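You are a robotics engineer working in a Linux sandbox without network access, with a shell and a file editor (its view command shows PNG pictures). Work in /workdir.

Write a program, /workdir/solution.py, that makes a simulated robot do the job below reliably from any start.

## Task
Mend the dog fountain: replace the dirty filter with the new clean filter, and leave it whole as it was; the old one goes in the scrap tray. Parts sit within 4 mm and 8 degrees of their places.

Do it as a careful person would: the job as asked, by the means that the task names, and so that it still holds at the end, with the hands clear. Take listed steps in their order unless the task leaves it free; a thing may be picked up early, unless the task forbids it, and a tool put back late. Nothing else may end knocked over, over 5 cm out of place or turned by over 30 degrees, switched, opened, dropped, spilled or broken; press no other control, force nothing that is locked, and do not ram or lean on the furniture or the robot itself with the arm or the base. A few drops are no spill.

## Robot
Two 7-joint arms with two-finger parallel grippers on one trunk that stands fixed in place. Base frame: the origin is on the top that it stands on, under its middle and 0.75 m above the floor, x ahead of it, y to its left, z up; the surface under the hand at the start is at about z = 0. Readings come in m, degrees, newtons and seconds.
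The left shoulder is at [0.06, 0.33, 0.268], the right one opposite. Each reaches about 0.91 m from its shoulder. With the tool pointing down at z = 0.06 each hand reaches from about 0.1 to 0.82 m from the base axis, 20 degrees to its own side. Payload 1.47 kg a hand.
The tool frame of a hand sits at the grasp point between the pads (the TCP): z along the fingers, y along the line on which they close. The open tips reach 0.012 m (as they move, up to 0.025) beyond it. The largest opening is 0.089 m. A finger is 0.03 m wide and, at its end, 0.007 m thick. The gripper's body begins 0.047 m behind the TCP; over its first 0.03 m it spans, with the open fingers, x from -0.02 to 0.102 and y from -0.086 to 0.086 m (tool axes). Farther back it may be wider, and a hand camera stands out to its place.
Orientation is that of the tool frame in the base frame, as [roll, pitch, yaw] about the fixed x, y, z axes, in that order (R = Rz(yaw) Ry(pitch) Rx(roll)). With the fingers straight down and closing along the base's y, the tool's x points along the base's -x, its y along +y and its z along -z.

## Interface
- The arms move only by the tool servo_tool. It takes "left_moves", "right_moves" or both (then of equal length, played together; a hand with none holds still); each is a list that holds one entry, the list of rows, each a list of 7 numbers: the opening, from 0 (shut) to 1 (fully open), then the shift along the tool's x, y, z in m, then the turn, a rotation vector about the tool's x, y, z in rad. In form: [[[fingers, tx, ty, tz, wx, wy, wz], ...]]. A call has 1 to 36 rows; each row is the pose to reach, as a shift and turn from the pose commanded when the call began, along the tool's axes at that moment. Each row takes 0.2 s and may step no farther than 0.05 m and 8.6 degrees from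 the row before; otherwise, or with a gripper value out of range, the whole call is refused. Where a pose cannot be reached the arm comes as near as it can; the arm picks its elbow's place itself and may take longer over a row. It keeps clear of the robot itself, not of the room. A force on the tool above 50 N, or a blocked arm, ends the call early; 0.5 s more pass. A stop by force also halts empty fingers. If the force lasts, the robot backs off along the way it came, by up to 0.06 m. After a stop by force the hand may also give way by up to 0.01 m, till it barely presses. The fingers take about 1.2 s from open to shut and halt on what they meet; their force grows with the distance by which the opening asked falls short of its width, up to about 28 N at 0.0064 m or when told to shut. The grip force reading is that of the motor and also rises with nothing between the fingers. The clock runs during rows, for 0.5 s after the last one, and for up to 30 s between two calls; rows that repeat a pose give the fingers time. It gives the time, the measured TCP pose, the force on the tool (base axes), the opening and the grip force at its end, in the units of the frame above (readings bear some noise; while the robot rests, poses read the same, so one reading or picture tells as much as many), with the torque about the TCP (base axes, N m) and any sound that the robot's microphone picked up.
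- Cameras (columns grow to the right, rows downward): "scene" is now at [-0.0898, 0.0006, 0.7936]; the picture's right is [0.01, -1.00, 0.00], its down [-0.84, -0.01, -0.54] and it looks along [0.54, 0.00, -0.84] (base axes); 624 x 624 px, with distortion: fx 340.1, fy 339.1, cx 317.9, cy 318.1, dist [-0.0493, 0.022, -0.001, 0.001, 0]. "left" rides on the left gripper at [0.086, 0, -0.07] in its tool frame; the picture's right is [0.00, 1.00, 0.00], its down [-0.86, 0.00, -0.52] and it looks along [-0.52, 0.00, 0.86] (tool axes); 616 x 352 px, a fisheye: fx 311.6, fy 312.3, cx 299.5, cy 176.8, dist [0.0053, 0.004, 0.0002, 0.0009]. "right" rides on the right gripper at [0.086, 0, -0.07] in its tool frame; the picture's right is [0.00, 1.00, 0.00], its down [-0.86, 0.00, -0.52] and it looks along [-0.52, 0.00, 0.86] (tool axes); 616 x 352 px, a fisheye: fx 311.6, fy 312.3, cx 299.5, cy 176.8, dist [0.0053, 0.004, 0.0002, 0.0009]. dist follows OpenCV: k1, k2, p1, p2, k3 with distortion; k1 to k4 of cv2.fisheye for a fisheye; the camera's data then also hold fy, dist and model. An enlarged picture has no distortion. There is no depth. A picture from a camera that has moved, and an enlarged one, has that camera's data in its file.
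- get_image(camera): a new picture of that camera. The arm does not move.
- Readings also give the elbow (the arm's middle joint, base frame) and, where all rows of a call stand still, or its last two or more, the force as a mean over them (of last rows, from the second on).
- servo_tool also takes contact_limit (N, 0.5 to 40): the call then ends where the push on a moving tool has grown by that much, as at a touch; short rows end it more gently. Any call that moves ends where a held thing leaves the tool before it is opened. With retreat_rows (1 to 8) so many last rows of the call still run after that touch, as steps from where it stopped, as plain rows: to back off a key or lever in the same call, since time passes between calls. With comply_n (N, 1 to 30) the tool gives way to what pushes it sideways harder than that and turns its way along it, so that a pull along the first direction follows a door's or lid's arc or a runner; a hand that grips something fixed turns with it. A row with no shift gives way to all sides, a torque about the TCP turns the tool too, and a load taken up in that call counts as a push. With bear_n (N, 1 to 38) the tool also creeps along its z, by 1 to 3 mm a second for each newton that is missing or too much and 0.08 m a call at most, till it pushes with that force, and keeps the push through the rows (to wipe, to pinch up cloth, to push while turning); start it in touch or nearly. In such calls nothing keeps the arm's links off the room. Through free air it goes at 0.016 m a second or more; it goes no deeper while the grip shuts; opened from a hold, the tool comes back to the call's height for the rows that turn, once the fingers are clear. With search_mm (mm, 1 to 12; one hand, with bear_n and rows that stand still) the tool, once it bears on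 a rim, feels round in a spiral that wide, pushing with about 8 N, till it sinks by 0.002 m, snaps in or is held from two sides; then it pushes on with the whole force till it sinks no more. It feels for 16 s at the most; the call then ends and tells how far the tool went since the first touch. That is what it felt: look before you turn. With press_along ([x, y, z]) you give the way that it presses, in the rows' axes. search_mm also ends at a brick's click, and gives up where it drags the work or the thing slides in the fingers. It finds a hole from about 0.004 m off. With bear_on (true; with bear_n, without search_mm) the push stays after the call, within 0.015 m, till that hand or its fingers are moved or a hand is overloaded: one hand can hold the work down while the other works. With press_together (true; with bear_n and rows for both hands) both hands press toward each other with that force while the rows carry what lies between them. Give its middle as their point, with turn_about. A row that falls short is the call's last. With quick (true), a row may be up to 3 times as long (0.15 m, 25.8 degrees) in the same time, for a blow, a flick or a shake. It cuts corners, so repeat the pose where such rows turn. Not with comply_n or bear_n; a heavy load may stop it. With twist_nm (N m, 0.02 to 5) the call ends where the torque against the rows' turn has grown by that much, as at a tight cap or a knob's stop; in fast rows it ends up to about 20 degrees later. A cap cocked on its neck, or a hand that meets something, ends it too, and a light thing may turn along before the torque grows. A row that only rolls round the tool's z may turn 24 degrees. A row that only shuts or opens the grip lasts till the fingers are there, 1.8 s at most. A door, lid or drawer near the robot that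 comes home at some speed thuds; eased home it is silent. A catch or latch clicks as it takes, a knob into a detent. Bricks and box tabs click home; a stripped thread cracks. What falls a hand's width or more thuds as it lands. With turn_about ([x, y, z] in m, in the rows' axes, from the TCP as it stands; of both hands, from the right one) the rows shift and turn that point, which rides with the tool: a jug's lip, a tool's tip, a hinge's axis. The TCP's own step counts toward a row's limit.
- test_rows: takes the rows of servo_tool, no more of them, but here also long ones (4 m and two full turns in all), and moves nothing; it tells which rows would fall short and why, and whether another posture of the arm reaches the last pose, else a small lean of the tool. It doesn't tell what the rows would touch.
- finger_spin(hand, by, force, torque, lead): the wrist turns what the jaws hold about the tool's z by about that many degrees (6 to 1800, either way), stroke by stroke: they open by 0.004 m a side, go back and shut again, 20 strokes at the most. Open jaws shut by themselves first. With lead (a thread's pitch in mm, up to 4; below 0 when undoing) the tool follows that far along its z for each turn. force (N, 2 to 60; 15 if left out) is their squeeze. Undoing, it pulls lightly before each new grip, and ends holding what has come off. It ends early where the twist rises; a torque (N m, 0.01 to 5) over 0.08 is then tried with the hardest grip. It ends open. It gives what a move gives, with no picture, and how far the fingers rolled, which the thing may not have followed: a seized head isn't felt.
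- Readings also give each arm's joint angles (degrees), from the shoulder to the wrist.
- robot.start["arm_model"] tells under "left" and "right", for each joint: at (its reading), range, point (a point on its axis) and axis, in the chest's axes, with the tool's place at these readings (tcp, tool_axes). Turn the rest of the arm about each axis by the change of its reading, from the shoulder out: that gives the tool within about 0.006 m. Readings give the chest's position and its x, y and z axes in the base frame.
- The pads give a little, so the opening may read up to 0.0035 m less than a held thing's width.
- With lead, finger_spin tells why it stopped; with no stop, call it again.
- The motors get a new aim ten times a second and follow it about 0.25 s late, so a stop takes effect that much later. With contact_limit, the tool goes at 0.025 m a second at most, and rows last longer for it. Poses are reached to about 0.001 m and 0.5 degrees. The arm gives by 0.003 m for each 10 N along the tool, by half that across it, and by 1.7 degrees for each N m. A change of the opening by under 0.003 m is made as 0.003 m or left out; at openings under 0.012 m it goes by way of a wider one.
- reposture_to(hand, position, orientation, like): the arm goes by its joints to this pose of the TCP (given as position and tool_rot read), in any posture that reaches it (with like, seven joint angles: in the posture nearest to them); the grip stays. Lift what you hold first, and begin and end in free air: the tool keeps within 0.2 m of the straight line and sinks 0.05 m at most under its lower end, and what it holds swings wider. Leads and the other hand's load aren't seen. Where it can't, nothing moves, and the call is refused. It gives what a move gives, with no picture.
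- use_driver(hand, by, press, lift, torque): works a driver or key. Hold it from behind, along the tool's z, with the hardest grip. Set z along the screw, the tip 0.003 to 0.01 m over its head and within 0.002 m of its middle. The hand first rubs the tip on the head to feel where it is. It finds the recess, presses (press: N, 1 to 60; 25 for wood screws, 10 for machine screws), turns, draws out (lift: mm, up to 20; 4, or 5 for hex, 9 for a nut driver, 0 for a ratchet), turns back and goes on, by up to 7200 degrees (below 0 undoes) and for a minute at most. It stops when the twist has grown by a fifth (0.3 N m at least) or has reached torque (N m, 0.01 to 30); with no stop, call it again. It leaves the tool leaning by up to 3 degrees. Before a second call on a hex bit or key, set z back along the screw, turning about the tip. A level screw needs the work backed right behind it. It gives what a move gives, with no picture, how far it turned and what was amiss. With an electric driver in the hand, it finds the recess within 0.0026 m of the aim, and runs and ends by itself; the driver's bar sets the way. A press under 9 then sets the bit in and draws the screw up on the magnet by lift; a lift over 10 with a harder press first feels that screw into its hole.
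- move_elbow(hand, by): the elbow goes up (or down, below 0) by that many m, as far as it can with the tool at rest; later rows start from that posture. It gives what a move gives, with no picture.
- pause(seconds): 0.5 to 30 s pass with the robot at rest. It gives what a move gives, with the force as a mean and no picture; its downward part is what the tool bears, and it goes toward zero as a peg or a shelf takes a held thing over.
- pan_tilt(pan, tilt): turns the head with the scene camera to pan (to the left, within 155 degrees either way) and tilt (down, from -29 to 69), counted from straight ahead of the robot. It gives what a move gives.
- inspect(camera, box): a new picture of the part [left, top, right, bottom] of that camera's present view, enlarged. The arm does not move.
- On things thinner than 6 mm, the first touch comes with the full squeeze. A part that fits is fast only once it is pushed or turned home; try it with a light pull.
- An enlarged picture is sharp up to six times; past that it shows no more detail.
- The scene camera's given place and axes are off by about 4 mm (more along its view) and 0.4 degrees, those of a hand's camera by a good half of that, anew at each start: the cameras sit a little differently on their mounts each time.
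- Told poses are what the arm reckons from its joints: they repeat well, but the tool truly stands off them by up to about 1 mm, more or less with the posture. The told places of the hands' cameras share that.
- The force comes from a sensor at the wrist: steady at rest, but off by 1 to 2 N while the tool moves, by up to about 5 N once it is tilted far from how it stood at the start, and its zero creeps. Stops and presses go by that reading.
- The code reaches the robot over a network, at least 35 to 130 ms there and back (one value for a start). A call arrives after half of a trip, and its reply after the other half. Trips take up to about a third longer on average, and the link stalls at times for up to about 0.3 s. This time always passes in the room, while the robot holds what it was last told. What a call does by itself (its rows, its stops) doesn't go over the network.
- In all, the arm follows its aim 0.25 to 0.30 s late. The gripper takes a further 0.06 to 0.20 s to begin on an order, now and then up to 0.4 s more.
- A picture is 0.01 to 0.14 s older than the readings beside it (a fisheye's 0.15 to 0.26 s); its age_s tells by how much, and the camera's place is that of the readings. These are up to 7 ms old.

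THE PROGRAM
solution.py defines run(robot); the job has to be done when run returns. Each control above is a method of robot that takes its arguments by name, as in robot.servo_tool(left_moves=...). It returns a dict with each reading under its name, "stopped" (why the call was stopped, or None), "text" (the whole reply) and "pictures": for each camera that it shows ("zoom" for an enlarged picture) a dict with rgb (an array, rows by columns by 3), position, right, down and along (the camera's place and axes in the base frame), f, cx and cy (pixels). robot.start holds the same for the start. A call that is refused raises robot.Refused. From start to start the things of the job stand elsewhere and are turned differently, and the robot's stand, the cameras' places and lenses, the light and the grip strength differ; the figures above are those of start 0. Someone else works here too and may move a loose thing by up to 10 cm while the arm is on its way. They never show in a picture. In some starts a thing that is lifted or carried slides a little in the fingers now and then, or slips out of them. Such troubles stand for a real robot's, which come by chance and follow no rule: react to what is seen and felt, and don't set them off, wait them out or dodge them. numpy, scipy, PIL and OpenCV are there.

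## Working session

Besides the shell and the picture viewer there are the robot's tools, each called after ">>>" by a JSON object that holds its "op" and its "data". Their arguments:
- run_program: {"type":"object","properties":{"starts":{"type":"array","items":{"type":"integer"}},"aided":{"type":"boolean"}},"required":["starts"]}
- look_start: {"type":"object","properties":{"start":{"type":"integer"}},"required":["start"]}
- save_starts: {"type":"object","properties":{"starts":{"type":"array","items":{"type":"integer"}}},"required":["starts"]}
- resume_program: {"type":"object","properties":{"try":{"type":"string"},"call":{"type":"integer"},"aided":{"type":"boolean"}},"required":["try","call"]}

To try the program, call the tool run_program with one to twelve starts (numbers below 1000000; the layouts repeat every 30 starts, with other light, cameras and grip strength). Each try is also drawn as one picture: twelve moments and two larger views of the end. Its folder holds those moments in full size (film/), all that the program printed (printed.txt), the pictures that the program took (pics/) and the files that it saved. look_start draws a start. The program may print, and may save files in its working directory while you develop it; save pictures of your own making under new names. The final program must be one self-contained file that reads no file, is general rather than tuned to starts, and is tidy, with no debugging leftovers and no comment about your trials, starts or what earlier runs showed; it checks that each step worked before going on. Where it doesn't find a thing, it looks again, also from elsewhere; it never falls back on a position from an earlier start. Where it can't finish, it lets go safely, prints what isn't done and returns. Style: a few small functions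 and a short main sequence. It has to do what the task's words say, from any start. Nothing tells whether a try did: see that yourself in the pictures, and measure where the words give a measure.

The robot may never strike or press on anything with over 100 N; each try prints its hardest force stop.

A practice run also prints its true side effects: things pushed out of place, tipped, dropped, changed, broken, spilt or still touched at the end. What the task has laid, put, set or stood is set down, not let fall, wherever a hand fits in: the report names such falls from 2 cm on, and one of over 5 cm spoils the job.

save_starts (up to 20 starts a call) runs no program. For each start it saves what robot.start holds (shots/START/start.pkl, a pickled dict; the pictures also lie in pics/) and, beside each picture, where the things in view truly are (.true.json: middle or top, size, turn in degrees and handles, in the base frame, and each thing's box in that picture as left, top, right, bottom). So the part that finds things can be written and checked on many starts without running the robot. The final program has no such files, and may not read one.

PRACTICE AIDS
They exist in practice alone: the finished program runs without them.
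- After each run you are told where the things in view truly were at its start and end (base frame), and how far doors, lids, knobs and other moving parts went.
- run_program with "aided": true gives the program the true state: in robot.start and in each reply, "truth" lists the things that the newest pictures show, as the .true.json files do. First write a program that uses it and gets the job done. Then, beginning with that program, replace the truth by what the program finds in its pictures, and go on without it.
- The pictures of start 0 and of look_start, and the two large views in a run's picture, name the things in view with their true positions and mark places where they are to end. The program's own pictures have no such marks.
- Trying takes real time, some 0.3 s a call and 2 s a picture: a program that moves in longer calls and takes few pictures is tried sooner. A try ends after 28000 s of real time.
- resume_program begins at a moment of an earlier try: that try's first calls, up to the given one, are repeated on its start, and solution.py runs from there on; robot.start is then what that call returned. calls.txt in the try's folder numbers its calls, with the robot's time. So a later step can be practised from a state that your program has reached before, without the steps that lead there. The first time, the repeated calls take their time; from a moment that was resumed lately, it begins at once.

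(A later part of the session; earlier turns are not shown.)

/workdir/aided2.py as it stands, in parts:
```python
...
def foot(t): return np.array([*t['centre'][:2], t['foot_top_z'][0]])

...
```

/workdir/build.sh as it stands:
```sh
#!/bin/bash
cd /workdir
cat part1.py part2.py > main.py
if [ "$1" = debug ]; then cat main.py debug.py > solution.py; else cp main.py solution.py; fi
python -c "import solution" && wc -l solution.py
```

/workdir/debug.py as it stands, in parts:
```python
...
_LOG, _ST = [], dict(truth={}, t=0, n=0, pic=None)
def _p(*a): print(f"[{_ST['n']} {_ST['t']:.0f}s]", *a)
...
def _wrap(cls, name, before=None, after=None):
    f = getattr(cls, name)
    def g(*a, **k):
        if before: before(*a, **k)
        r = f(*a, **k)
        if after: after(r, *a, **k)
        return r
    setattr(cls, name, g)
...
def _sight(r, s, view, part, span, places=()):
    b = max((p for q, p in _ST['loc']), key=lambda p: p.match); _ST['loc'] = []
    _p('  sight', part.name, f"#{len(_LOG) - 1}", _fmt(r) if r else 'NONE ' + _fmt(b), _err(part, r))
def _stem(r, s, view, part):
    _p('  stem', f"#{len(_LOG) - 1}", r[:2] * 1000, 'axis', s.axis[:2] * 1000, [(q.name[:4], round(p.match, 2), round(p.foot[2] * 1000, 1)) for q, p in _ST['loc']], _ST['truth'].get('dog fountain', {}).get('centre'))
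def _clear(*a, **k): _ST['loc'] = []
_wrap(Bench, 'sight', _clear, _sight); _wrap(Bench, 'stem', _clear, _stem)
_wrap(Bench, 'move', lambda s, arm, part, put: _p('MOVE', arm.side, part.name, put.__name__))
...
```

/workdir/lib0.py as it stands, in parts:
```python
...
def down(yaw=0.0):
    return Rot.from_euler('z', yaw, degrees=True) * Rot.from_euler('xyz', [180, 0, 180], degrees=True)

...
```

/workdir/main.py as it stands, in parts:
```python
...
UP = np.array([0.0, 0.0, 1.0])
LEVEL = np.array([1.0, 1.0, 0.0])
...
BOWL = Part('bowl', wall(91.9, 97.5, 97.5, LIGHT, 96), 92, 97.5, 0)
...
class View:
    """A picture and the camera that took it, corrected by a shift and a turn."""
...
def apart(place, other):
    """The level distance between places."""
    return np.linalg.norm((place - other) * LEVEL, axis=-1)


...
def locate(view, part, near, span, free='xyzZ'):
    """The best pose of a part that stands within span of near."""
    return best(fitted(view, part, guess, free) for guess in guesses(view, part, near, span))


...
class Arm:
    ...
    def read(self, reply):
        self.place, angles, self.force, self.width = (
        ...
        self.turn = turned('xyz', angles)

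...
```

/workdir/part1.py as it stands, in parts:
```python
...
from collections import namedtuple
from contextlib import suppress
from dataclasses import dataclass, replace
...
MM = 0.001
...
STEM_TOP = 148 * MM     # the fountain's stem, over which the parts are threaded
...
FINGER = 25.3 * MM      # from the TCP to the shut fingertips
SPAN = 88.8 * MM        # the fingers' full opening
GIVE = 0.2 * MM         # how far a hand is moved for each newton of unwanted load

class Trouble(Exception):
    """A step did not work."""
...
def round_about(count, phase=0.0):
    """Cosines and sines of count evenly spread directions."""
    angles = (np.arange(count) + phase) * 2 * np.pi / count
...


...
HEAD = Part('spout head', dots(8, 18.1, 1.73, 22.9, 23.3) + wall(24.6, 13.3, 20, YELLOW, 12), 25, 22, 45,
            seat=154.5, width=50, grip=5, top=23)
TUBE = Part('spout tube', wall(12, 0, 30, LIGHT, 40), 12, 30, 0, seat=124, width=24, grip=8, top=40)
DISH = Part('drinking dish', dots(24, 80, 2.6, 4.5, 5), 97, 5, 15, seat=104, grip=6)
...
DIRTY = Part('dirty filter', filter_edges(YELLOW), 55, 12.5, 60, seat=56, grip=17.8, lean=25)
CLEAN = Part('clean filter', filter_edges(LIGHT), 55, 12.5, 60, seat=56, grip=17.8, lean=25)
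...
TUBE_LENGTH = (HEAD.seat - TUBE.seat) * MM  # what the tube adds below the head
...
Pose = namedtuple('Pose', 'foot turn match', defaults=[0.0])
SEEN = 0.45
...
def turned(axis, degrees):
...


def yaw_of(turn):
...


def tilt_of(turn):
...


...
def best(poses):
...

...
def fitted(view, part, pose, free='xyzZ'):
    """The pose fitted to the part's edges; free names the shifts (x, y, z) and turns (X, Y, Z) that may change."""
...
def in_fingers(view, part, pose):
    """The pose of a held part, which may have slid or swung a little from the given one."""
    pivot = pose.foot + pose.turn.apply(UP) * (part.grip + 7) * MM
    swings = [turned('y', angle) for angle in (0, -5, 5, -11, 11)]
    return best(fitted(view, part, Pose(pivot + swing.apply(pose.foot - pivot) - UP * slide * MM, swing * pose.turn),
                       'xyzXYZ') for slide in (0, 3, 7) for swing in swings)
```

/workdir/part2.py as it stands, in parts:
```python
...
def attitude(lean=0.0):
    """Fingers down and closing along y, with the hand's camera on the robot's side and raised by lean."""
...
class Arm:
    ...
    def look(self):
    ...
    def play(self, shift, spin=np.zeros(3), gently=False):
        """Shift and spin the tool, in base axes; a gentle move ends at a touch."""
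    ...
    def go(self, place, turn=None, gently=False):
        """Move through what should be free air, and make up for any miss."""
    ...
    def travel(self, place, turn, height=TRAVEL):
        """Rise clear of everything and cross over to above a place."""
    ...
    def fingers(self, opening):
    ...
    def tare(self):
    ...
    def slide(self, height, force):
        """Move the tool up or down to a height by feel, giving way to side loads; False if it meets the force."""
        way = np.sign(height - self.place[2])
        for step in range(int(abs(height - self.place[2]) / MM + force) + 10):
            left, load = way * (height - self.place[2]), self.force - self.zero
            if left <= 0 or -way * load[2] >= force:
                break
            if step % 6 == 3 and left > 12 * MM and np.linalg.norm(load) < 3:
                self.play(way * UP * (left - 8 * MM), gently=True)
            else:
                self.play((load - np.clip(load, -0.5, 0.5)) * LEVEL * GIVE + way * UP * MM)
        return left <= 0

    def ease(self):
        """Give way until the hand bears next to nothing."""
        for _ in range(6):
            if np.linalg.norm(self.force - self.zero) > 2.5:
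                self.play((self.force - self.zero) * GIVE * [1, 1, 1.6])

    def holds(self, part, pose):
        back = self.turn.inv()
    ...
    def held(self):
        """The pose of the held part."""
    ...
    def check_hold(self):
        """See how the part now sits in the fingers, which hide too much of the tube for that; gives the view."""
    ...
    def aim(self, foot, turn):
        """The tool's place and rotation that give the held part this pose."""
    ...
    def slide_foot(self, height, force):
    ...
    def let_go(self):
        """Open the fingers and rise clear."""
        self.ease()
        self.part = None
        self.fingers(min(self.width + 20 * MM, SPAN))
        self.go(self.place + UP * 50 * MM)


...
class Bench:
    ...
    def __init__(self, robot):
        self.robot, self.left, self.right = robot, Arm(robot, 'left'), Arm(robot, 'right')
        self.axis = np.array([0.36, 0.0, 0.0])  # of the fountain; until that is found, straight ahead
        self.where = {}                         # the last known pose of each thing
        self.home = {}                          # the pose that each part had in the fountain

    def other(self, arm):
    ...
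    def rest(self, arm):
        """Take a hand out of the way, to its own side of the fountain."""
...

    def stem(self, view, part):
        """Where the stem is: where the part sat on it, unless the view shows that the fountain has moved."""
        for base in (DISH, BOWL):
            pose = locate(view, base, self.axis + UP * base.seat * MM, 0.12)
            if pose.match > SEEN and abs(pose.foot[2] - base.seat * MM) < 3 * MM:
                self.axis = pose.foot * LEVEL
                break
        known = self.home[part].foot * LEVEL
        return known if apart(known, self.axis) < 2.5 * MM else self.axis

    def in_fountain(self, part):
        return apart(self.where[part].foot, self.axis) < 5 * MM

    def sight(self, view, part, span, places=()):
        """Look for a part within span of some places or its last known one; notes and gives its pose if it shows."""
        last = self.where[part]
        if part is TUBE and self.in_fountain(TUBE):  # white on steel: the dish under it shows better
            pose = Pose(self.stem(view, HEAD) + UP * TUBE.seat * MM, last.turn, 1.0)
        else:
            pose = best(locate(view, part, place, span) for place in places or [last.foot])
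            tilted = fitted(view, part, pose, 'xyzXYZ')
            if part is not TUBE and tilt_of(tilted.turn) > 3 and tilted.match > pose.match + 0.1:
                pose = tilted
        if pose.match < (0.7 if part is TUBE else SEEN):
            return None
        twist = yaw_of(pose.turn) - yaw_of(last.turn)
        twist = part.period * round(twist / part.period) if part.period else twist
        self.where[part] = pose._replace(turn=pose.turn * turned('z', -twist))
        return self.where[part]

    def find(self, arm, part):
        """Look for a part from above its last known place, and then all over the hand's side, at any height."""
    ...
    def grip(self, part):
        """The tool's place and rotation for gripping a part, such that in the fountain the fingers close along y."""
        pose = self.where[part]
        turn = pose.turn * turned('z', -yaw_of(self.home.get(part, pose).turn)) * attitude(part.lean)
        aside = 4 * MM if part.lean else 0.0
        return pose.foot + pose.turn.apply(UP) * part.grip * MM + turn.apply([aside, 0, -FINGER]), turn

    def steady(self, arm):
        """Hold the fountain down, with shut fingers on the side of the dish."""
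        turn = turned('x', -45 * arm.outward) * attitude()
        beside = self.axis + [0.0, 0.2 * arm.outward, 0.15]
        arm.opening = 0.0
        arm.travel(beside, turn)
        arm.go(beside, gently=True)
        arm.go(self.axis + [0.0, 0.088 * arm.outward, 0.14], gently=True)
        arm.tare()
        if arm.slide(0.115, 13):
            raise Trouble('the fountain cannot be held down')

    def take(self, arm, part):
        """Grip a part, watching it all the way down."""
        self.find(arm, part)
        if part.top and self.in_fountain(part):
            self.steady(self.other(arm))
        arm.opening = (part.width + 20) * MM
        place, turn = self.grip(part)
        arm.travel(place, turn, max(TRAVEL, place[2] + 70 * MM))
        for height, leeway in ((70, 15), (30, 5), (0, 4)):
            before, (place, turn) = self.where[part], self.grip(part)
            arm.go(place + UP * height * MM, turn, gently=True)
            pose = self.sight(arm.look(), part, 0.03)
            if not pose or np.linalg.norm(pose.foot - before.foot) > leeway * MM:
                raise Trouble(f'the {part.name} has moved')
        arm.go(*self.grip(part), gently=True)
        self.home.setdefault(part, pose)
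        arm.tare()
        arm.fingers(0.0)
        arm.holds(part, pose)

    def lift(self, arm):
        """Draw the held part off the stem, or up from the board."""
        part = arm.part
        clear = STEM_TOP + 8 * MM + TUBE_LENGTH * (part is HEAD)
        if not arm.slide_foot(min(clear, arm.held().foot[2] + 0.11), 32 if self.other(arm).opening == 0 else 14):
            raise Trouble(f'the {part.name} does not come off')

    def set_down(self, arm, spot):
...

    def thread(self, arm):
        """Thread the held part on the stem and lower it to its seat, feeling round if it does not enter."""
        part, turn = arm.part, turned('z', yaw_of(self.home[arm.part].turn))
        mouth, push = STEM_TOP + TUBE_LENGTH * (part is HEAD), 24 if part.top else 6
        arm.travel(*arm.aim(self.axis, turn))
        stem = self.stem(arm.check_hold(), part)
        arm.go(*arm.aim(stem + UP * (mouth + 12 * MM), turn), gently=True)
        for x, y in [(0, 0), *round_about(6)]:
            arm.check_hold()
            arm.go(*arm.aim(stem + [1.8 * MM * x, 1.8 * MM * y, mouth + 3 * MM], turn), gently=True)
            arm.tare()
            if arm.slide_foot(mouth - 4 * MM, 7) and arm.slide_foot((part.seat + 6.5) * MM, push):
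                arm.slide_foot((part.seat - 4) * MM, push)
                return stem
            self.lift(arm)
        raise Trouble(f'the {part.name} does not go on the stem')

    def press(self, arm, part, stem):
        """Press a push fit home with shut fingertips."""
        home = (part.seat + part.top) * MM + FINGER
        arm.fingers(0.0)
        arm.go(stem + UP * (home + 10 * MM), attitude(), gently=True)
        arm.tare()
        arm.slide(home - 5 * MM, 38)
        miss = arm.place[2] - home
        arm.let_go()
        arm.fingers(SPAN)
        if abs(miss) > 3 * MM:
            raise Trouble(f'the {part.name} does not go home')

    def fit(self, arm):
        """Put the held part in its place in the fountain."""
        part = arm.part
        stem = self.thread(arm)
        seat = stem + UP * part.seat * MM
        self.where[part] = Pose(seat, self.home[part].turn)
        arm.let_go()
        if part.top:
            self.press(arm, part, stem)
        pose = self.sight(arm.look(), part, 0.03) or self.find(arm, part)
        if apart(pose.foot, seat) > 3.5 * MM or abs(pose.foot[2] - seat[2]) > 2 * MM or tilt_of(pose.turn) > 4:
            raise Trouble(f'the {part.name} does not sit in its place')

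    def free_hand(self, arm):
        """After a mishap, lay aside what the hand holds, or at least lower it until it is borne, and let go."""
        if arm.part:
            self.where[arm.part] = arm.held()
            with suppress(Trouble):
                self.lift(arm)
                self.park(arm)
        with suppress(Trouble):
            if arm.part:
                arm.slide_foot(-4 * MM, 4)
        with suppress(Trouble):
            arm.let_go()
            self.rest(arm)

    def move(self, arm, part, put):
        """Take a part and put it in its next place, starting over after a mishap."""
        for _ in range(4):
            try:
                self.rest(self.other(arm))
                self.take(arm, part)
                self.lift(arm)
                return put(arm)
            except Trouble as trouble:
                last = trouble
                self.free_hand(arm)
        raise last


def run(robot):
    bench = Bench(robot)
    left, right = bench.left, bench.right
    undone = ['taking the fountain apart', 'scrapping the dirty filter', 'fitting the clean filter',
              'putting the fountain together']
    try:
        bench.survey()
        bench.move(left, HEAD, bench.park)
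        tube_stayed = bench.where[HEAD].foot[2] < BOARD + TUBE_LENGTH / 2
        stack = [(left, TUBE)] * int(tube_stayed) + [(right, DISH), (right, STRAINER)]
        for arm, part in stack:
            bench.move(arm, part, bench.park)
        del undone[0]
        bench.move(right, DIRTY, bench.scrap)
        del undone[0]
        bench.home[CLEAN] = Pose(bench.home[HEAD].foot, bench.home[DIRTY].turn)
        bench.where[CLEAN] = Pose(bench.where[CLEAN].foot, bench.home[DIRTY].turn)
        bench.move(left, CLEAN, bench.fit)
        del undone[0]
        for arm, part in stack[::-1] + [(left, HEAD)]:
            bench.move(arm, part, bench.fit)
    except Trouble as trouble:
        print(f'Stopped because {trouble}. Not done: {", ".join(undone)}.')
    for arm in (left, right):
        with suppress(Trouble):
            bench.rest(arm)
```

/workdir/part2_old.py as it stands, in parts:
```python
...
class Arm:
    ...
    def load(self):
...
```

```bash
cd /workdir && head -n 28 runs/023_start6/printed.txt | cut -c1-150
```

```text
(0, 0) [337.3   0.2 193.4] F [ 0.3 -0.1  7.1] T [-20.  10. -10.] ('r', array([-2.7, -2.4]))
(0, -0.8) [336.6   0.  194.9] F [-1.6  2.   7.2] T [100.  30.  20.] ('r', array([2.7, 5.3]))
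(0, 0.8) [336.9   0.4 192.8] F [-0.5  0.6  8.6] T [  0.  10. -10.] IN
(0, -1.6) [336.4  -1.6 195.7] F [-2.3  2.7  8.7] T [170.  60.  20.] ('r', array([1.3, 9.9]))
(0, 1.6) [337.3   0.8 193.1] F [-1.3  0.1  7.2] T [  0.  40. -10.] ('r', array([ 0. , -0.4]))
(0, -3) [336.8  -2.6 195.4] F [-2.3  2.7  8.3] T [160.  40.  20.] ('r', array([3.8, 9.2]))
[('spout hea', array([337.,  -2., 179.]), 1), ('dog fount', array([337.,   1.,  77.]), 0)]
(-0.8, 0) [336.   -0.  194.9] F [-1.7  2.3  8.5] T [150.  20.  10.] ('r', array([3.8, 9.3]))
(-0.8, -0.8) [336.2  -1.3 195.2] F [-2.1  2.8  8.5] T [100.  40.  30.] ('r', array([3. , 1.6]))
(-0.8, 0.8) [336.1   0.3 194.5] F [0.3 2.  7.9] T [100.  10.  10.] ('r', array([-2.4,  4.8]))
(-0.8, -1.6) [336.1  -1.3 195.4] F [-0.4  1.9  8.3] T [120. -40.  20.] ('r', array([6.3, 7.4]))
(-0.8, 1.6) [336.4   1.1 194.1] F [0.3 0.1 7.4] T [-70. -30.  20.] ('r', array([ 2.8, -9.9]))
(-0.8, -3) [335.7  -2.7 195.4] F [-2.2  2.8  8.6] T [140.  70.  20.] ('r', array([-0.2,  6.2]))
[('spout hea', array([336.,  -3., 179.]), 1), ('dog fount', array([337.,   0.,  77.]), 0)]
(0.8, 0) [337.4  -0.  194.5] F [-1.4  1.7  7.2] T [ 80. 100. -10.] ('r', array([-7.9,  3.8]))
(0.8, -0.8) [337.3  -0.7 194.8] F [-2.6  2.7  8.7] T [210.  70.  10.] ('r', array([ 1.2, 14.5]))
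(0.8, 0.8) [337.3   0.3 192.9] F [-1.4  0.2  7.6] T [ 0. 10. 10.] IN
(0.8, -1.6) [337.4  -0.8 195.1] F [-2.2  3.   8.4] T [140.  90.  10.] ('r', array([-2.6,  5.6]))
(0.8, 1.6) [337.8   1.  193. ] F [-0.4 -0.6  7.8] T [-40.  30. -10.] ('r', array([-2.3, -2.7]))
(0.8, -3) [337.   -2.  195.3] F [-2.1  2.9  8.5] T [130.  80.  20.] ('r', array([-1.8,  4.7]))
[('spout hea', array([337.,  -2., 179.]), 1), ('dog fount', array([337.,   0.,  77.]), 0)]
(-1.6, 0) [335.8  -0.1 194.6] F [0.3 2.1 8. ] T [ 30. -30.  20.] ('r', array([ 2.6, -4.4]))
(-1.6, -0.8) [335.1  -0.7 195.3] F [-2.2  2.2  8.7] T [170.  30.  20.] ('r', array([ 4.4, 11.7]))
(-1.6, 0.8) [335.3   1.2 194.9] F [-2.5  2.5  8.4] T [ 90. -30.  20.] ('r', array([12.8,  1.5]))
(-1.6, -1.6) [334.9  -1.1 195.2] F [-2.4  2.6  8.9] T [170.  50.  30.] ('r', array([ 2.7, 10. ]))
(-1.6, 1.6) [334.7   1.5 195. ] F [-2.   2.8  8.2] T [30. 40.  0.] ('r', array([ 2.7, -6.9]))
(-1.6, -3) [334.6  -2.9 195.2] F [-2.2  2.6  8.5] T [160.  40.  10.] ('r', array([3.3, 9.3]))
[('spout hea', array([334.,  -3., 179.]), 1), ('dog fount', array([337.,   0.,  77.]), 0)]
```

```bash
cd /workdir && awk '$1>=140 && $1<=160' runs/016_start6/trace.txt | cut -c1-130; grep -h "DRIVE 1" runs/014_*/printed.txt runs/013_*/printed.txt | cut -c1-420 | head -n 14
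```

```text
140 180.3 l [336.2   0.4 227.8] [-179.6, -0.5, -179.9] F [0.6, 0.3, 0.3] w 0.0439 G 
142 183.5 l [335.6   1.3 186.9] [179.8, 0.1, -180.0] F [0.8, 0.1, 0.6] w 0.0439 G 
143 184.3 l [335.4   0.  188.3] [179.9, 0.1, -180.0] F [0.6, 0.2, 0.6] w 0.0439 G 
145 186.8 l [335.7   0.8 157.1] [179.9, 0.1, -180.0] F [0.4, 0.2, 0.5] w 0.0439 G 
147 188.4 l [335.5  -0.2 157.4] [180.0, 0.1, -180.0] F [0.7, -2.4, 0.6] w 0.0241  
148 189.2 l [335.5  -0.1 157.4] [180.0, 0.1, -180.0] F [0.7, -2.2, 0.6] w 0.0241  
149 190.0 l [335.5  -0.2 157.4] [180.0, 0.1, -180.0] F [1.6, -1.6, -2.1] w 0.0241  
150 190.8 l [335.5  -0.1 157.4] [180.0, 0.2, -180.0] F [2.4, -2.3, -5.4] w 0.0241  
151 191.5 l [335.5  -0.2 157.4] [179.9, 0.2, -180.0] F [2.9, -1.7, -7.0] w 0.0241  
152 192.3 l [335.5  -0.2 157.4] [179.9, 0.1, -180.0] F [0.6, -0.4, -10.0] w 0.0241  
153 193.1 l [335.5  -0.2 157.4] [179.9, 0.1, -180.0] F [0.4, 0.2, -14.3] w 0.0241  
154 193.9 l [336.1  -0.6 162.9] [179.8, 0.0, -180.0] F [-2.2, 5.8, -2.3] w 0.0241  ['heard: pop']
155 194.7 l [336.1  -0.5 165.2] [-180.0, 0.1, 179.9] F [-2.1, 2.7, -0.9] w 0.0241  
156 196.3 l [335.4   0.4 164.9] [-179.9, 0.2, 180.0] F [2.1, -1.6, 0.9] w 0.0241  
157 197.3 l [335.4   0.3 165.2] [-180.0, 0.2, 180.0] F [1.4, -1.8, -0.6] w 0.0241 G ['stopped in row 2 (left hand): the force on t
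158 198.2 l [335.    1.1 166.1] [-180.0, 0.1, 180.0] F [1.3, -1.1, 1.2] w 0.0241  
159 199.9 l [335.1   0.9 167.1] [179.9, 0.1, 180.0] F [0.2, 0.3, 0.4] w 0.0241  ['stopped in row 1 (right hand): the force on the 
160 200.7 l [334.9   1.  168.3] [179.9, 0.1, 180.0] F [0.6, 0.4, 0.3] w 0.0241  
  DRIVE 1 0.0:0/-1/0 0.2:1/-1/-3 0.2:-1/0/-7 0.2:0/-1/-9 0.2:1/-2/-12 0.7:0/0/-12 2.1:1/0/-15 2.5:0/0/-15 14.2:0/-1/2['pop']
  DRIVE 1 0.0:0/1/-2 0.1:1/0/-6 0.1:2/-2/-9 0.1:-1/1/-10 0.9:1/1/-12 1.5:-1/-1/-12 2.2:0/0/-14 2.5:0/1/-15 11.5:0/0/0['pop']
  DRIVE 1 0.0:0/0/0 0.0:0/-1/-2 0.0:1/-2/-5 0.0:1/-2/-8 0.0:1/1/-11 0.0:-1/1/-12 0.5:1/0/-15 1.5:-1/-2/-14 2.3:1/0/-15 3.0:-1/0/-15 9.4:0/0/0['pop']
  DRIVE 1 0.0:1/-2/-2 0.0:-2/1/-4 0.0:0/0/-6 0.0:1/-1/-9 0.0:1/1/-11 0.3:0/1/-12 2.1:-1/-2/-14 2.6:1/0/-15 9.5:-1/-1/3['pop']
  DRIVE 1 0.0:2/-2/-3 0.0:-1/-2/-6 0.1:0/1/-6 0.6:1/0/-11 0.9:-1/1/-11 1.8:1/-1/-13 3.1:1/1/-14 8.6:-4/2/-3['pop']
  DRIVE 1 0.0:0/0/0 0.0:1/-1/-3 0.1:1/-1/-6 0.1:2/-2/-8 -0.1:-1/0/-11 -0.1:-2/1/-13 1.9:1/-1/-13 2.0:-1/0/-14 8.7:-2/2/-2['pop']
  DRIVE 1 0.0:2/-2/-3 0.0:2/-2/-6 0.0:2/1/-8 0.2:-1/1/-10 1.7:-1/-2/-11 2.0:1/0/-14 3.1:-1/1/-14 8.4:-3/4/-3['pop']
  DRIVE 1 0.0:1/-1/0 0.0:1/-2/-3 0.0:1/-2/-6 0.1:-2/1/-7 0.1:0/1/-11 0.7:1/-1/-13 1.2:-1/-2/-13 2.7:1/0/-13 6.5:-4/4/-4 10.4:0/0/0['pop']
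  DRIVE 1 0.0:0/0/0 0.0:1/-1/-2 0.1:1/-1/-6 0.1:2/-2/-8 0.1:0/-2/-11 0.1:-1/1/-13 0.1:0/0/-15 0.9:1/0/-17 2.2:1/-1/-17 2.6:1/-1/-18 9.6:0/0/1['pop']
  DRIVE 1 0.0:0/0/1 0.2:1/-1/-2 0.2:1/-1/-5 0.2:2/-2/-8 0.2:0/-2/-10 0.2:-1/0/-13 0.2:0/0/-16 0.7:1/0/-17 1.6:1/0/-17 3.4:1/0/-17 3.7:1/0/-18 11.1:0/0/0['pop']
  DRIVE 1 0.0:1/-1/0 0.0:2/-2/-2 0.1:-1/2/-4 0.1:1/-1/-9 0.1:0/-2/-11 0.1:0/0/-13 0.2:1/0/-15 0.3:1/0/-15 1.8:2/0/-17 3.4:1/0/-17 3.5:-1/0/-17 10.5:0/0/0['pop']
```

```bash
cd /workdir && grep -h "camera\|sight dirty\|sight hair\|sight clean\|sight drink" runs/016_start6/debug.txt | cut -c1-140 | head -n 30; cat > evalbowl.py <<'EOF'
import pickle, sys, re
from main import *
np.set_printoptions(linewidth=200, suppress=True, precision=1)
for run in sys.argv[1:]:
    log = pickle.load(open(run + '/log.pkl', 'rb'))
    txt = open(run + '/debug.txt').read()
    cam = {}
    for m in re.finditer(r'camera (\w+) \[(.*?)\] \[(.*?)\]', txt):
        cam[m[1]] = (np.array(m[2].split(), float) / 1000, Rot.from_rotvec(np.array(m[3].split(), float) / 10, degrees=True))
    for i, e in enumerate(log):
        t = e['truth']; p = e['pic']
        if 'dog fountain' not in t: continue
        f = np.array(t['dog fountain']['centre'])
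        d = t.get('drinking dish')
        if d and apart(np.array(d['centre']), f) < 0.1: continue
        R = np.array([p['right'], p['down'], p['along']]).T @ np.linalg.inv(np.array([[0, 1, 0], [-0.857, 0, -0.515], [-0.515, 0, 0.857]]).T)
        T = Rot.from_matrix(R)
        v = View(p, T.apply(cam[e['side']][0]), T * cam[e['side']][1] * T.inv())
        if apart(v.eye + [0.1, 0, 0], f) > 0.08: continue
        a = locate(v, BOWL, f * LEVEL + UP * 0.006, 0.02); b = locate(v, BOWL, f * LEVEL + UP * 0.006, 0.02, 'xy')
        print(run[-6:], i, e['side'][0], (v.eye * 1000).round(), 'xyz', (a.foot - f * LEVEL) * 1000, f'{a.match:.2f}', 'xy', (b.foot - f * LEVEL)[:2] * 1000, f'{b.match:.2f}', re.findall(rf'(?:sight|hold) (\w+) \w+ #{i} .*err (\[.*?\])', txt))
EOF
./build.sh debug; python evalbowl.py runs/016_start6 runs/016_start1
```

```text
[10 17s] camera left [ 0.1  1.3 -1.1] [-0.6 -3.4 -0.3] axis [336.3   0.7   0. ]
[13 21s]   sight clean filter #3 [374.1 256.5   6.8] yaw -28 tilt 0.0 m 0.95 err [1.1 0.5 0.8] tt 0
[21 32s] camera right [-1.3 -1.1  2.3] [-1.1 -2.9 -0.5] axis [333.9  -0.    0. ]
[208 254s]   sight drinking dish #21 [334.7  -1.2 103.1] yaw -1 tilt 0.0 m 0.85 err [-2.3 -1.2 -0.9] tt 0
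[212 259s]   sight drinking dish #22 [335.   -0.6 103.4] yaw -1 tilt 0.0 m 0.91 err [-2.  -0.6 -0.6] tt 0
[215 263s]   sight drinking dish #23 [335.   -0.6 103.6] yaw -1 tilt 0.0 m 0.76 err [-2.  -0.6 -0.4] tt 0
[217 266s]   sight drinking dish #24 [334.8  -0.5 103. ] yaw -1 tilt 0.0 m 0.74 err [-2.2 -0.5 -1. ] tt 0
[257 312s]   sight drinking dish #27 [ 304.  -199.     5.1] yaw 0 tilt 0.0 m 0.85 err [-2.   0.  -0.9] tt 0
[264 320s]   sight hair strainer #28 [334.2  -0.1  81.2] yaw 1 tilt 0.0 m 0.67 err [-2.8 -1.1 -0.8] tt 0
[269 326s]   sight hair strainer #29 [335.    0.3  80.8] yaw 1 tilt 0.0 m 0.59 err [-2.  -0.7 -1.2] tt 0
[271 329s]   sight hair strainer #30 [335.1   0.4  81.1] yaw 1 tilt 0.0 m 0.52 err [-1.9 -0.6 -0.9] tt 0
[274 332s]   sight hair strainer #31 [334.5   0.7  81. ] yaw 1 tilt 0.0 m 0.50 err [-2.5 -0.3 -1. ] tt 0
[314 379s]   sight hair strainer #34 [ 511.4 -159.4    4.5] yaw 1 tilt 0.0 m 0.68 err [-2.6 -0.4 -1.5] tt 0
[319 386s]   sight dirty filter #35 [335.6   0.2  53. ] yaw -29 tilt 0.0 m 0.82 err [-1.4 -0.8 -3. ] tt 0
[324 393s]   sight dirty filter #36 [335.1   0.1  54.4] yaw -29 tilt 0.0 m 0.72 err [-1.9 -0.9 -1.6] tt 0
[327 397s]   sight dirty filter #37 [335.   -0.3  54.1] yaw -29 tilt 0.0 m 0.63 err [-2.  -1.3 -1.9] tt 0
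[329 399s]   sight dirty filter #38 [335.2   0.4  55.1] yaw -29 tilt 0.0 m 0.61 err [-1.8 -0.6 -0.9] tt 0
[372 451s]   sight dirty filter #42 [ 434.3 -360.3    9.3] yaw -29 tilt 0.0 m 0.60 err [-1.7  0.7 -0.7] tt 0
[381 460s]   sight clean filter #44 [374.7 255.5   6.6] yaw -28 tilt 0.0 m 0.96 err [ 1.7 -0.5  0.6] tt 0
[385 468s]   sight clean filter #45 [374.3 256.3   6.4] yaw -28 tilt 0.0 m 0.87 err [1.3 0.3 0.4] tt 0
[388 472s]   sight clean filter #46 NONE [379.4 238.4   6.4] yaw 26 tilt 0.0 m 0.15 
[399 483s]   sight clean filter #47 [327.1 208.5   7.1] yaw -28 tilt 0.0 m 0.98 err [ 1.1 -0.5  1.1] tt 0
[402 491s]   sight clean filter #48 [327.3 209.9   6. ] yaw -28 tilt 0.0 m 0.89 err [1.3 0.9 0. ] tt 0
[405 495s]   sight clean filter #49 [327.  209.7   6.2] yaw -28 tilt 0.0 m 0.82 err [1.  0.7 0.2] tt 0
[408 499s]   sight clean filter #50 [327.  210.    6.3] yaw -27 tilt 0.0 m 0.84 err [1.  1.  0.3] tt 0
[487 575s]   sight clean filter #54 [338.3   1.9  55.9] yaw -29 tilt 0.0 m 0.74 err [ 1.3  0.9 -0.1] tt 0
[493 584s]   sight hair strainer #55 [ 511.1 -160.4    6. ] yaw 1 tilt 0.0 m 0.83 err [-2.9 -1.4  0. ] tt 0
[497 593s]   sight hair strainer #56 [ 511.3 -159.3    4.7] yaw 1 tilt 0.0 m 0.71 err [-2.7 -0.3 -1.3] tt 0
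[499 596s]   sight hair strainer #57 [ 511.4 -159.3    4.7] yaw 1 tilt 0.0 m 0.67 err [-2.6 -0.3 -1.3] tt 0
[502 600s]   sight hair strainer #58 [ 511.2 -159.4    5. ] yaw 1 tilt 0.0 m 0.63 err [-2.8 -0.4 -1. ] tt 0
706 solution.py
start6 28 r [286.  -1. 369.] xyz [-3.1 -1.   4.8] 0.74 xy [-2.9 -1.2] 0.71 [('hair', '[-2.8 -1.1 -0.8]')]
start6 29 r [293.  -1. 284.] xyz [-2.5 -0.7  5.1] 0.73 xy [-2.2 -0.9] 0.58 [('hair', '[-2.  -0.7 -1.2]')]
start6 30 r [295.  -1. 244.] xyz [-2.3 -0.5  5.2] 0.64 xy [-2.  -0.7] 0.47 [('hair', '[-1.9 -0.6 -0.9]')]
start6 31 r [295.  -1. 214.] xyz [-2.8 -0.2  5.1] 0.65 xy [-2.3 -0.4] 0.42 [('hair', '[-2.5 -0.3 -1. ]')]
start6 35 r [287.  -1. 368.] xyz [-2.2 -0.5  4.9] 0.74 xy [-2.1 -0.7] 0.68 [('dirty', '[-1.4 -0.8 -3. ]')]
start6 36 r [294.  -1. 264.] xyz [-2.6 -0.6  5.2] 0.66 xy [-2.3 -0.7] 0.51 [('dirty', '[-1.9 -0.9 -1.6]')]
start6 37 r [294.  -1. 225.] xyz [-2.6 -1.   4.5] 0.65 xy [-1.9 -1. ] 0.32 [('dirty', '[-2.  -1.3 -1.9]')]
start6 38 r [294.  -1. 195.] xyz [-2.3 -0.4  5.4] 0.53 xy [-1.8 -0.7] 0.33 [('dirty', '[-1.8 -0.6 -0.9]')]
start6 51 l [296.   4. 330.] xyz [23.7  1.6 16.5] 0.84 xy [-0.7  0.1] 0.48 [('clean', '[0.2 0.9 0.3]')]
start6 52 l [298.   1. 303.] xyz [ 0.1 -0.6  6.3] 0.58 xy [ 0.  -0.5] 0.59 [('clean', '[0.8 0.5 0.2]')]
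start6 53 l [295.   1. 299.] xyz [0.  0.1 6. ] 0.60 xy [0.  0.1] 0.59 [('clean', '[1.1 0.7 0.7]')]
start6 54 l [299.   3. 249.] xyz [0.5 0.7 5.9] 0.63 xy [0.5 0.7] 0.61 [('clean', '[ 1.3  0.9 -0.1]')]
start6 59 r [295.  -1. 328.] xyz [-3.1 -0.8  4.2] 0.49 xy [-2.6 -1. ] 0.45 [('hair', '[-1.5  0.2 -0.9]')]
start6 60 r [293.   0. 294.] xyz [-2.5 -0.6  5. ] 0.66 xy [-2.2 -0.8] 0.58 [('hair', '[-1.1 -0.2 -0.7]')]
start6 61 r [292.  -0. 263.] xyz [-2.7 -0.4  5.2] 0.65 xy [-2.4 -0.5] 0.51 [('hair', '[-2.  -0.1 -1. ]')]
start1 21 r [289.   1. 371.] xyz [0.2 0.2 6. ] 0.73 xy [0.2 0.2] 0.76 [('hair', '[-0.3  0.4  0.5]')]
start1 22 r [295.   1. 288.] xyz [0.1 0.1 6. ] 0.75 xy [0.1 0.1] 0.77 [('hair', '[-0.2  0.3 -0.3]')]
start1 23 r [296.  -0. 247.] xyz [ 0.7 -0.4  5.7] 0.57 xy [ 0.9 -0.4] 0.57 [('hair', '[ 0.4 -0.3 -0.3]')]
start1 24 r [296.  -1. 218.] xyz [0.  0.8 6.2] 0.61 xy [-0.1  0.8] 0.63 [('hair', '[-0.3  0.9  0.3]')]
start1 28 r [289.   1. 371.] xyz [-0.5  0.3  5.9] 0.75 xy [-0.5  0.3] 0.74 [('dirty', '[-0.3  0.6 -2.6]')]
start1 29 r [296.   1. 266.] xyz [0.1 0.9 5.9] 0.65 xy [0.2 0.9] 0.68 [('dirty', '[ 0.1  1.2 -1. ]')]
start1 30 r [296.   1. 229.] xyz [0.1 0.3 5.9] 0.61 xy [0.1 0.3] 0.62 [('dirty', '[-0.   0.7 -0.6]')]
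start1 31 r [297.   0. 199.] xyz [0.2 0.8 6. ] 0.50 xy [0.2 0.8] 0.51 [('dirty', '[-0.1  1.1 -0.3]')]
start1 41 l [296.   1. 328.] xyz [ 1.3 -0.4  7. ] 0.48 xy [ 1.  -0.3] 0.48 [('clean', '[2.2 0.1 0.7]')]
start1 42 l [297.   1. 299.] xyz [1.9 0.  6.2] 0.53 xy [1.9 0. ] 0.54 [('clean', '[2.3 0.6 1. ]')]
start1 43 l [297.   0. 246.] xyz [ 1.6 -0.1  6.4] 0.62 xy [ 1.5 -0. ] 0.63 [('clean', '[1.4 0.3 0.3]')]
start1 48 r [297.  -2. 331.] xyz [ 1.  -0.1  8.9] 0.53 xy [0.1 0.1] 0.51 [('hair', '[0.1 0.4 0.4]')]
start1 49 r [295.  -2. 295.] xyz [-0.5  0.7  4.2] 0.59 xy [0.1 0.4] 0.56 [('hair', '[ 0.1  0.4 -0.1]')]
start1 50 r [296.  -1. 269.] xyz [-0.2  0.6  6.3] 0.68 xy [-0.2  0.7] 0.67 [('hair', '[0.2 1.  0.1]')]
```

```bash
cd /workdir && cp part2.py part2_v1.py && python - <<'EOF'
import re
s = open('part1.py').read()
s = s.replace("from contextlib import suppress", "from contextlib import contextmanager, suppress")
s = s.replace("GIVE = 0.2 * MM         # how far", "GIVE = 0.15 * MM        # how far")
s = s.replace("seat=154.5, width=50, grip=5, top=23)", "seat=154.5, width=50, grip=1, top=23)")
s = s.replace('''    return best(fitted(view, part, Pose(pivot + swing.apply(pose.foot - pivot) - UP * slide * MM, swing * pose.turn),
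                       'xyzXYZ') for slide in (0, 3, 7) for swing in swings)''', '''    found = best(fitted(view, part, Pose(pivot + swing.apply(pose.foot - pivot) - UP * slide * MM, swing * pose.turn),
                        'xyzXYZ') for slide in (0, 3, 7) for swing in swings)
    swung = tilt_of(found.turn * pose.turn.inv()) > 2
    return found if swung else fitted(view, part, Pose(found.foot, pose.turn))''')
open('part1.py', 'w').write(s)

s = open('part2.py').read()
def sub(a, b):
    global s
    assert s.count(a) == 1, a
    s = s.replace(a, b)
sub('''        way = np.sign(height - self.place[2])
''', '''        start, way = self.place, np.sign(height - self.place[2])
''')
sub('''                self.play((load - np.clip(load, -0.5, 0.5)) * LEVEL * GIVE + way * UP * MM)
''', '''                self.play((load * GIVE + 0.4 * (start - self.place)) * LEVEL + way * UP * MM)
''')
sub('''    def ease(self):
        """Give way until the hand bears next to nothing."""
        for _ in range(6):
            if np.linalg.norm(self.force - self.zero) > 2.5:
                self.play((self.force - self.zero) * GIVE * [1, 1, 1.6])

''', '')
sub('''        """Open the fingers and rise clear."""
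        self.ease()
        self.part = None
''', '''        """Give way until the hand bears next to nothing, open the fingers and rise clear."""
        self.part = None
        for _ in range(8):
            if np.linalg.norm(self.force - self.zero) > 2.5:
                self.play((self.force - self.zero) * GIVE)
''')
sub("self.home = {}                          # the pose that each part had in the fountain", "self.home = {}                          # the yaw that each part had in the fountain")
a = s.index("    def stem(self, view, part):"); b = s.index("    def sight(self")
s = s[:a] + '''    def in_fountain(self, part):
        return apart(self.where[part].foot, self.axis) < 5 * MM

    def sight_fountain(self, view, bases=(DISH, BOWL)):
        """Note where a view shows the fountain to be, with the parts that are in it."""
        for base in bases:
            pose = locate(view, base, self.axis + UP * base.seat * MM, 0.12)
            if pose.match > SEEN and abs(pose.foot[2] - base.seat * MM) < 3 * MM:
                for part in filter(self.in_fountain, self.where):
                    last = self.where[part]
                    self.where[part] = last._replace(foot=pose.foot * LEVEL + last.foot * UP)
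                self.axis = pose.foot * LEVEL
                return

''' + s[b:]
sub('''            pose = Pose(self.stem(view, HEAD) + UP * TUBE.seat * MM, last.turn, 1.0)
        else:
            pose = best(locate(view, part, place, span) for place in places or [last.foot])
            tilted = fitted(view, part, pose, 'xyzXYZ')
            if part is not TUBE and tilt_of(tilted.turn) > 3 and tilted.match > pose.match + 0.1:
                pose = tilted
''', '''            self.sight_fountain(view, [DISH])
            return self.where[TUBE]
        pose = best(locate(view, part, place, span) for place in places or [last.foot])
        tilted = fitted(view, part, pose, 'xyzXYZ')
        if part is not TUBE and tilt_of(tilted.turn) > 3 and tilted.match > pose.match + 0.1:
            pose = tilted
''')
sub("turned('z', -yaw_of(self.home.get(part, pose).turn))", "turned('z', -self.home.get(part, yaw_of(pose.turn)))")
a = s.index("    def steady(self, arm):"); b = s.index("        arm.opening = (part.width + 20) * MM")
s = s[:a] + '''    @contextmanager
    def steadied(self, arm):
        """Hold the fountain down for a while, with shut fingers on the side of the dish."""
        beside, above = (self.axis + [0.0, aside * arm.outward, 0.14] for aside in (0.2, 0.088))
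        arm.opening = 0.0
        arm.travel(beside, turned('x', -45 * arm.outward) * attitude())
        try:
            arm.go(beside, gently=True)
            arm.go(above, gently=True)
            arm.tare()
            if arm.slide(0.115, 10):
                raise Trouble('the fountain cannot be held down')
            yield
        finally:
            arm.go(arm.place * LEVEL + above * UP)
            arm.go(beside)
            self.rest(arm)

    def grasp(self, arm, part):
        """Grip a part, watching it all the way down."""
''' + s[b:]
sub("self.home.setdefault(part, pose)", "self.home.setdefault(part, yaw_of(pose.turn))")
sub('''        if not arm.slide_foot(min(clear, arm.held().foot[2] + 0.11), 32 if self.other(arm).opening == 0 else 14):
            raise Trouble(f'the {part.name} does not come off')
''', '''        if not arm.slide_foot(min(clear, arm.held().foot[2] + 0.11), 14):
            raise Trouble(f'the {part.name} does not come off')

    def take(self, arm, part):
        """Find a part and lift it; a push fit is pulled loose while the other hand holds the fountain."""
        arm.travel(self.axis, attitude(25))
        self.sight_fountain(arm.look())
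        self.find(arm, part)
        if part.top and self.in_fountain(part):
            with self.steadied(self.other(arm)):
                self.grasp(arm, part)
                arm.slide(arm.place[2] + 12 * MM, 36)
        else:
            self.grasp(arm, part)
        self.lift(arm)
''')
a = s.index("    def thread(self, arm):"); b = s.index("    def free_hand(self")
s = s[:a] + '''    def thread(self, arm):
        """Thread the held part on the stem and lower it to its seat, feeling round if it does not enter."""
        part, turn = arm.part, turned('z', self.home[arm.part])
        mouth = STEM_TOP + TUBE_LENGTH * (part is HEAD)
        entry, push = (12, 24) if part.top else (6, 6)
        arm.travel(*arm.aim(self.axis, turn))
        arm.check_hold()
        arm.go(*arm.aim(self.axis + UP * (mouth + 10 * MM), turn), gently=True)
        offsets = [(0, 0)] + [(r * x, r * y) for r, count in ((1.5, 6), (2.8, 12)) for x, y in round_about(count)]
        for x, y in offsets:
            self.sight_fountain(arm.check_hold(), [DISH] if part.top else [])
            arm.go(*arm.aim(self.axis + [x * MM, y * MM, mouth + 3 * MM], turn), gently=True)
            arm.tare()
            if arm.slide_foot(mouth - 4 * MM, 7) and arm.slide_foot((part.seat + 7.5) * MM, entry):
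                arm.slide_foot((part.seat - 4) * MM, push)
                self.where[part] = Pose(self.axis + UP * part.seat * MM, turn)
                return
            self.lift(arm)
        raise Trouble(f'the {part.name} does not go on the stem')

    def press(self, arm, part):
        """Press a push fit home with shut fingertips."""
        home = (part.seat + part.top) * MM + FINGER
        arm.fingers(0.0)
        arm.go(self.axis + UP * (home + 10 * MM), attitude(), gently=True)
        arm.tare()
        arm.slide(home - 5 * MM, 38)
        miss = arm.place[2] - home
        arm.let_go()
        arm.fingers(SPAN)
        if abs(miss) > 3 * MM:
            raise Trouble(f'the {part.name} does not go home')

    def fit(self, arm):
        """Put the held part in its place in the fountain."""
        part = arm.part
        self.thread(arm)
        arm.let_go()
        if part.top:
            self.press(arm, part)
        self.sight_fountain(arm.look())
        pose = self.find(arm, part)
        if not self.in_fountain(part) or abs(pose.foot[2] / MM - part.seat) > 2.5 or tilt_of(pose.turn) > 4:
            raise Trouble(f'the {part.name} does not sit in its place')

''' + s[b:]
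sub('''                self.take(arm, part)
                self.lift(arm)
''', '''                self.take(arm, part)
''')
sub('''        bench.home[CLEAN] = Pose(bench.home[HEAD].foot, bench.home[DIRTY].turn)
        bench.where[CLEAN] = Pose(bench.where[CLEAN].foot, bench.home[DIRTY].turn)
''', '''        bench.home[CLEAN] = bench.home[DIRTY]
        bench.where[CLEAN] = Pose(bench.where[CLEAN].foot, turned('z', bench.home[DIRTY]))
''')
open('part2.py', 'w').write(s)
EOF
grep -n "def fit" -A14 part2.py
```

```text
355:    def fit(self, arm):
356-        """Put the held part in its place in the fountain."""
357-        part = arm.part
358-        self.thread(arm)
359-        arm.let_go()
360-        if part.top:
361-            self.press(arm, part)
362-        self.sight_fountain(arm.look())
363-        pose = self.find(arm, part)
364-        if not self.in_fountain(part) or abs(pose.foot[2] / MM - part.seat) > 2.5 or tilt_of(pose.turn) > 4:
365-            raise Trouble(f'the {part.name} does not sit in its place')
366-
367-    def free_hand(self, arm):
368-        """After a mishap, lay aside what the hand holds, or at least lower it until it is borne, and let go."""
369-        if arm.part:
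```

```bash
cd /workdir && python - <<'EOF'
s = open('part2.py').read()
s = s.replace('''        self.sight_fountain(arm.look())
        pose = self.find(arm, part)
        if not self.in''', '''        pose = self.sight(arm.look(), part, 0.03) or self.find(arm, part)
        if not self.in''')
open('part2.py', 'w').write(s)
s = open('debug.py').read()
a = s.index("def _stem("); b = s.index("def _clear")
s = s[:a] + '''def _stem(r, s, view, bases=1):
    if bases: _p('  axis', f"#{len(_LOG) - 1}", s.axis[:2] * 1000, [(q.name[:4], f'{p.match:.2f}', f'{p.foot[2] * 1000:.1f}') for q, p in _ST['loc']], _ST['truth'].get('dog fountain', {}).get('centre'))
''' + s[b:]
s = s.replace("_wrap(Bench, 'stem', _clear, _stem)", "_wrap(Bench, 'sight_fountain', _clear, _stem)")
s = s.replace("b = max((p for q, p in _ST['loc']), key=lambda p: p.match); _ST['loc'] = []", "b = max((p for q, p in _ST['loc']), key=lambda p: p.match, default=None); _ST['loc'] = []")
open('debug.py', 'w').write(s)
EOF
./build.sh debug
```

```text
721 solution.py
```

>>> {"op": "run_program", "data": {"starts": [37,41,48,32]}}

```text
start 37: the program ran to its end; ended at 877 s after 781 calls; force stops 1, the hardest at 50 N; side effects: none; picture: runs/024_start37/film.png
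truly, at the start (base frame, m): clean filter middle [0.448, 0.33, 0.019], turned -56.0 degrees; drinking dish middle [0.336, 0.0, 0.114], turned -90.0 degrees; spout tube middle [0.336, 0.0, 0.144], turned -90.0 degrees; spout head middle [0.336, 0.0, 0.166], turned -90.0 degrees; fountain scrap top [0.436, -0.36, 0.01], turned -90.0 degrees; dog fountain middle [0.336, 0.0, 0.077], turned -90.0 degrees; grey work board middle [0.366, 0.0, 0.003], turned -90.0 degrees; scrap tray middle [0.436, -0.36, 0.019], turned -90.0 degrees
truly, at the end (base frame, m): drinking dish middle [0.336, 0.006, 0.114], turned -106.0 degrees; spout tube middle [0.336, 0.007, 0.144], turned -90.0 degrees; spout head middle [0.336, 0.007, 0.166], turned -90.0 degrees; dirty filter middle [0.435, -0.36, 0.023], turned -90.0 degrees; fountain scrap top [0.436, -0.36, 0.01], turned -90.0 degrees; scrap tray middle [0.436, -0.36, 0.019], turned -90.0 degrees; dog fountain middle [0.336, 0.007, 0.077], turned -92.0 degrees; dog fountain leaflet middle [0.725, -0.347, 0.133], turned -86.0 degrees; grey work board middle [0.366, 0.0, 0.003], turned -90.0 degrees; folded purple t-shirt middle [0.715, 0.345, 0.031], turned 91.0 degrees; folded green t-shirt middle [0.705, 0.34, 0.01], turned 89.0 degrees
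[555 649s] TROUBLE the drinking dish does not sit in its place
 end 781 calls 877s

start 41: the program ran to its end; ended at 893 s after 776 calls; force stops 1, the hardest at 147 N; side effects: none; picture: runs/024_start41/film.png
truly, at the start (base frame, m): clean filter middle [0.417, 0.394, 0.019], turned -117.0 degrees; drinking dish middle [0.336, 0.0, 0.114], turned -90.0 degrees; spout tube middle [0.336, 0.0, 0.144], turned -90.0 degrees; spout head middle [0.336, 0.0, 0.166], turned -90.0 degrees; fountain scrap top [0.436, -0.36, 0.01], turned -90.0 degrees; dog fountain middle [0.336, 0.0, 0.077], turned -90.0 degrees; grey work board middle [0.366, 0.0, 0.003], turned -90.0 degrees; scrap tray middle [0.436, -0.36, 0.019], turned -90.0 degrees
truly, at the end (base frame, m): drinking dish middle [0.337, -0.002, 0.114], turned -78.0 degrees; spout tube middle [0.337, -0.001, 0.144], turned -91.0 degrees; spout head middle [0.337, -0.001, 0.166], turned -91.0 degrees; dirty filter middle [0.434, -0.359, 0.023], turned -90.0 degrees; fountain scrap top [0.436, -0.36, 0.01], turned -90.0 degrees; scrap tray middle [0.436, -0.36, 0.019], turned -90.0 degrees; dog fountain middle [0.337, -0.001, 0.077], turned -89.0 degrees; dog fountain leaflet middle [0.723, -0.366, 0.133], turned -92.0 degrees; grey work board middle [0.366, 0.0, 0.003], turned -90.0 degrees; folded purple t-shirt middle [0.715, 0.345, 0.031], turned 91.0 degrees; folded green t-shirt middle [0.705, 0.34, 0.01], turned 89.0 degrees
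[254 309s] TROUBLE the dirty filter is not in the fingers
[255 311s] TROUBLE the dirty filter is not in the fingers
[256 312s] TROUBLE the dirty filter is not in the fingers
[351 433s] TROUBLE the clean filter is not in the fingers
[352 434s] TROUBLE the clean filter is not in the fingers
[353 434s] TROUBLE the clean filter is not in the fingers
[542 651s] TROUBLE the drinking dish has moved
 end 776 calls 893s

start 48: the program ran to its end; ended at 793 s after 677 calls; force stops 0; side effects: none; picture: runs/024_start48/film.png
truly, at the start (base frame, m): clean filter middle [0.339, 0.406, 0.019], turned -11.0 degrees; drinking dish middle [0.336, 0.1, 0.114], turned -90.0 degrees; spout tube middle [0.336, 0.1, 0.144], turned -90.0 degrees; spout head middle [0.336, 0.1, 0.166], turned -90.0 degrees; fountain scrap top [0.436, -0.26, 0.01], turned -90.0 degrees; dog fountain middle [0.336, 0.1, 0.077], turned -90.0 degrees; grey work board middle [0.366, 0.1, 0.003], turned -90.0 degrees; scrap tray middle [0.436, -0.26, 0.019], turned -90.0 degrees
truly, at the end (base frame, m): drinking dish middle [0.337, 0.099, 0.114], turned -90.0 degrees; spout tube middle [0.336, 0.1, 0.144], turned -90.0 degrees; spout head middle [0.336, 0.1, 0.166], turned -90.0 degrees; dirty filter middle [0.435, -0.26, 0.023], turned -90.0 degrees; fountain scrap top [0.436, -0.26, 0.01], turned -90.0 degrees; scrap tray middle [0.436, -0.26, 0.019], turned -90.0 degrees; dog fountain middle [0.336, 0.1, 0.077], turned -90.0 degrees; dog fountain leaflet middle [0.727, -0.253, 0.133], turned -88.0 degrees; grey work board middle [0.366, 0.1, 0.003], turned -90.0 degrees; folded purple t-shirt middle [0.715, 0.445, 0.031], turned 91.0 degrees; folded green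 t-shirt middle [0.705, 0.44, 0.01], turned 89.0 degrees
 end 677 calls 793s

start 32: the program ran to its end; ended at 866 s after 693 calls; force stops 0; side effects: none; picture: runs/024_start32/film.png
truly, at the start (base frame, m): clean filter middle [0.481, 0.44, 0.019], turned 125.0 degrees; drinking dish middle [0.336, 0.05, 0.114], turned -90.0 degrees; spout tube middle [0.336, 0.05, 0.144], turned -90.0 degrees; spout head middle [0.336, 0.05, 0.166], turned -90.0 degrees; fountain scrap top [0.436, -0.31, 0.01], turned -90.0 degrees; dog fountain middle [0.336, 0.05, 0.077], turned -90.0 degrees; grey work board middle [0.366, 0.05, 0.003], turned -90.0 degrees
truly, at the end (base frame, m): drinking dish middle [0.336, 0.05, 0.114], turned -90.0 degrees; spout tube middle [0.336, 0.05, 0.144], turned -90.0 degrees; spout head middle [0.336, 0.05, 0.166], turned -90.0 degrees; dirty filter middle [0.433, -0.309, 0.023], turned -90.0 degrees; fountain scrap top [0.436, -0.31, 0.01], turned -90.0 degrees; scrap tray middle [0.436, -0.31, 0.019], turned -90.0 degrees; dog fountain leaflet middle [0.709, -0.291, 0.133], turned -90.0 degrees; dog fountain middle [0.336, 0.05, 0.077], turned -90.0 degrees; grey work board middle [0.366, 0.05, 0.003], turned -90.0 degrees; folded purple t-shirt middle [0.715, 0.395, 0.031], turned 91.0 degrees; folded green t-shirt middle [0.705, 0.39, 0.01], turned 89.0 degrees
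 end 693 calls 866s
```

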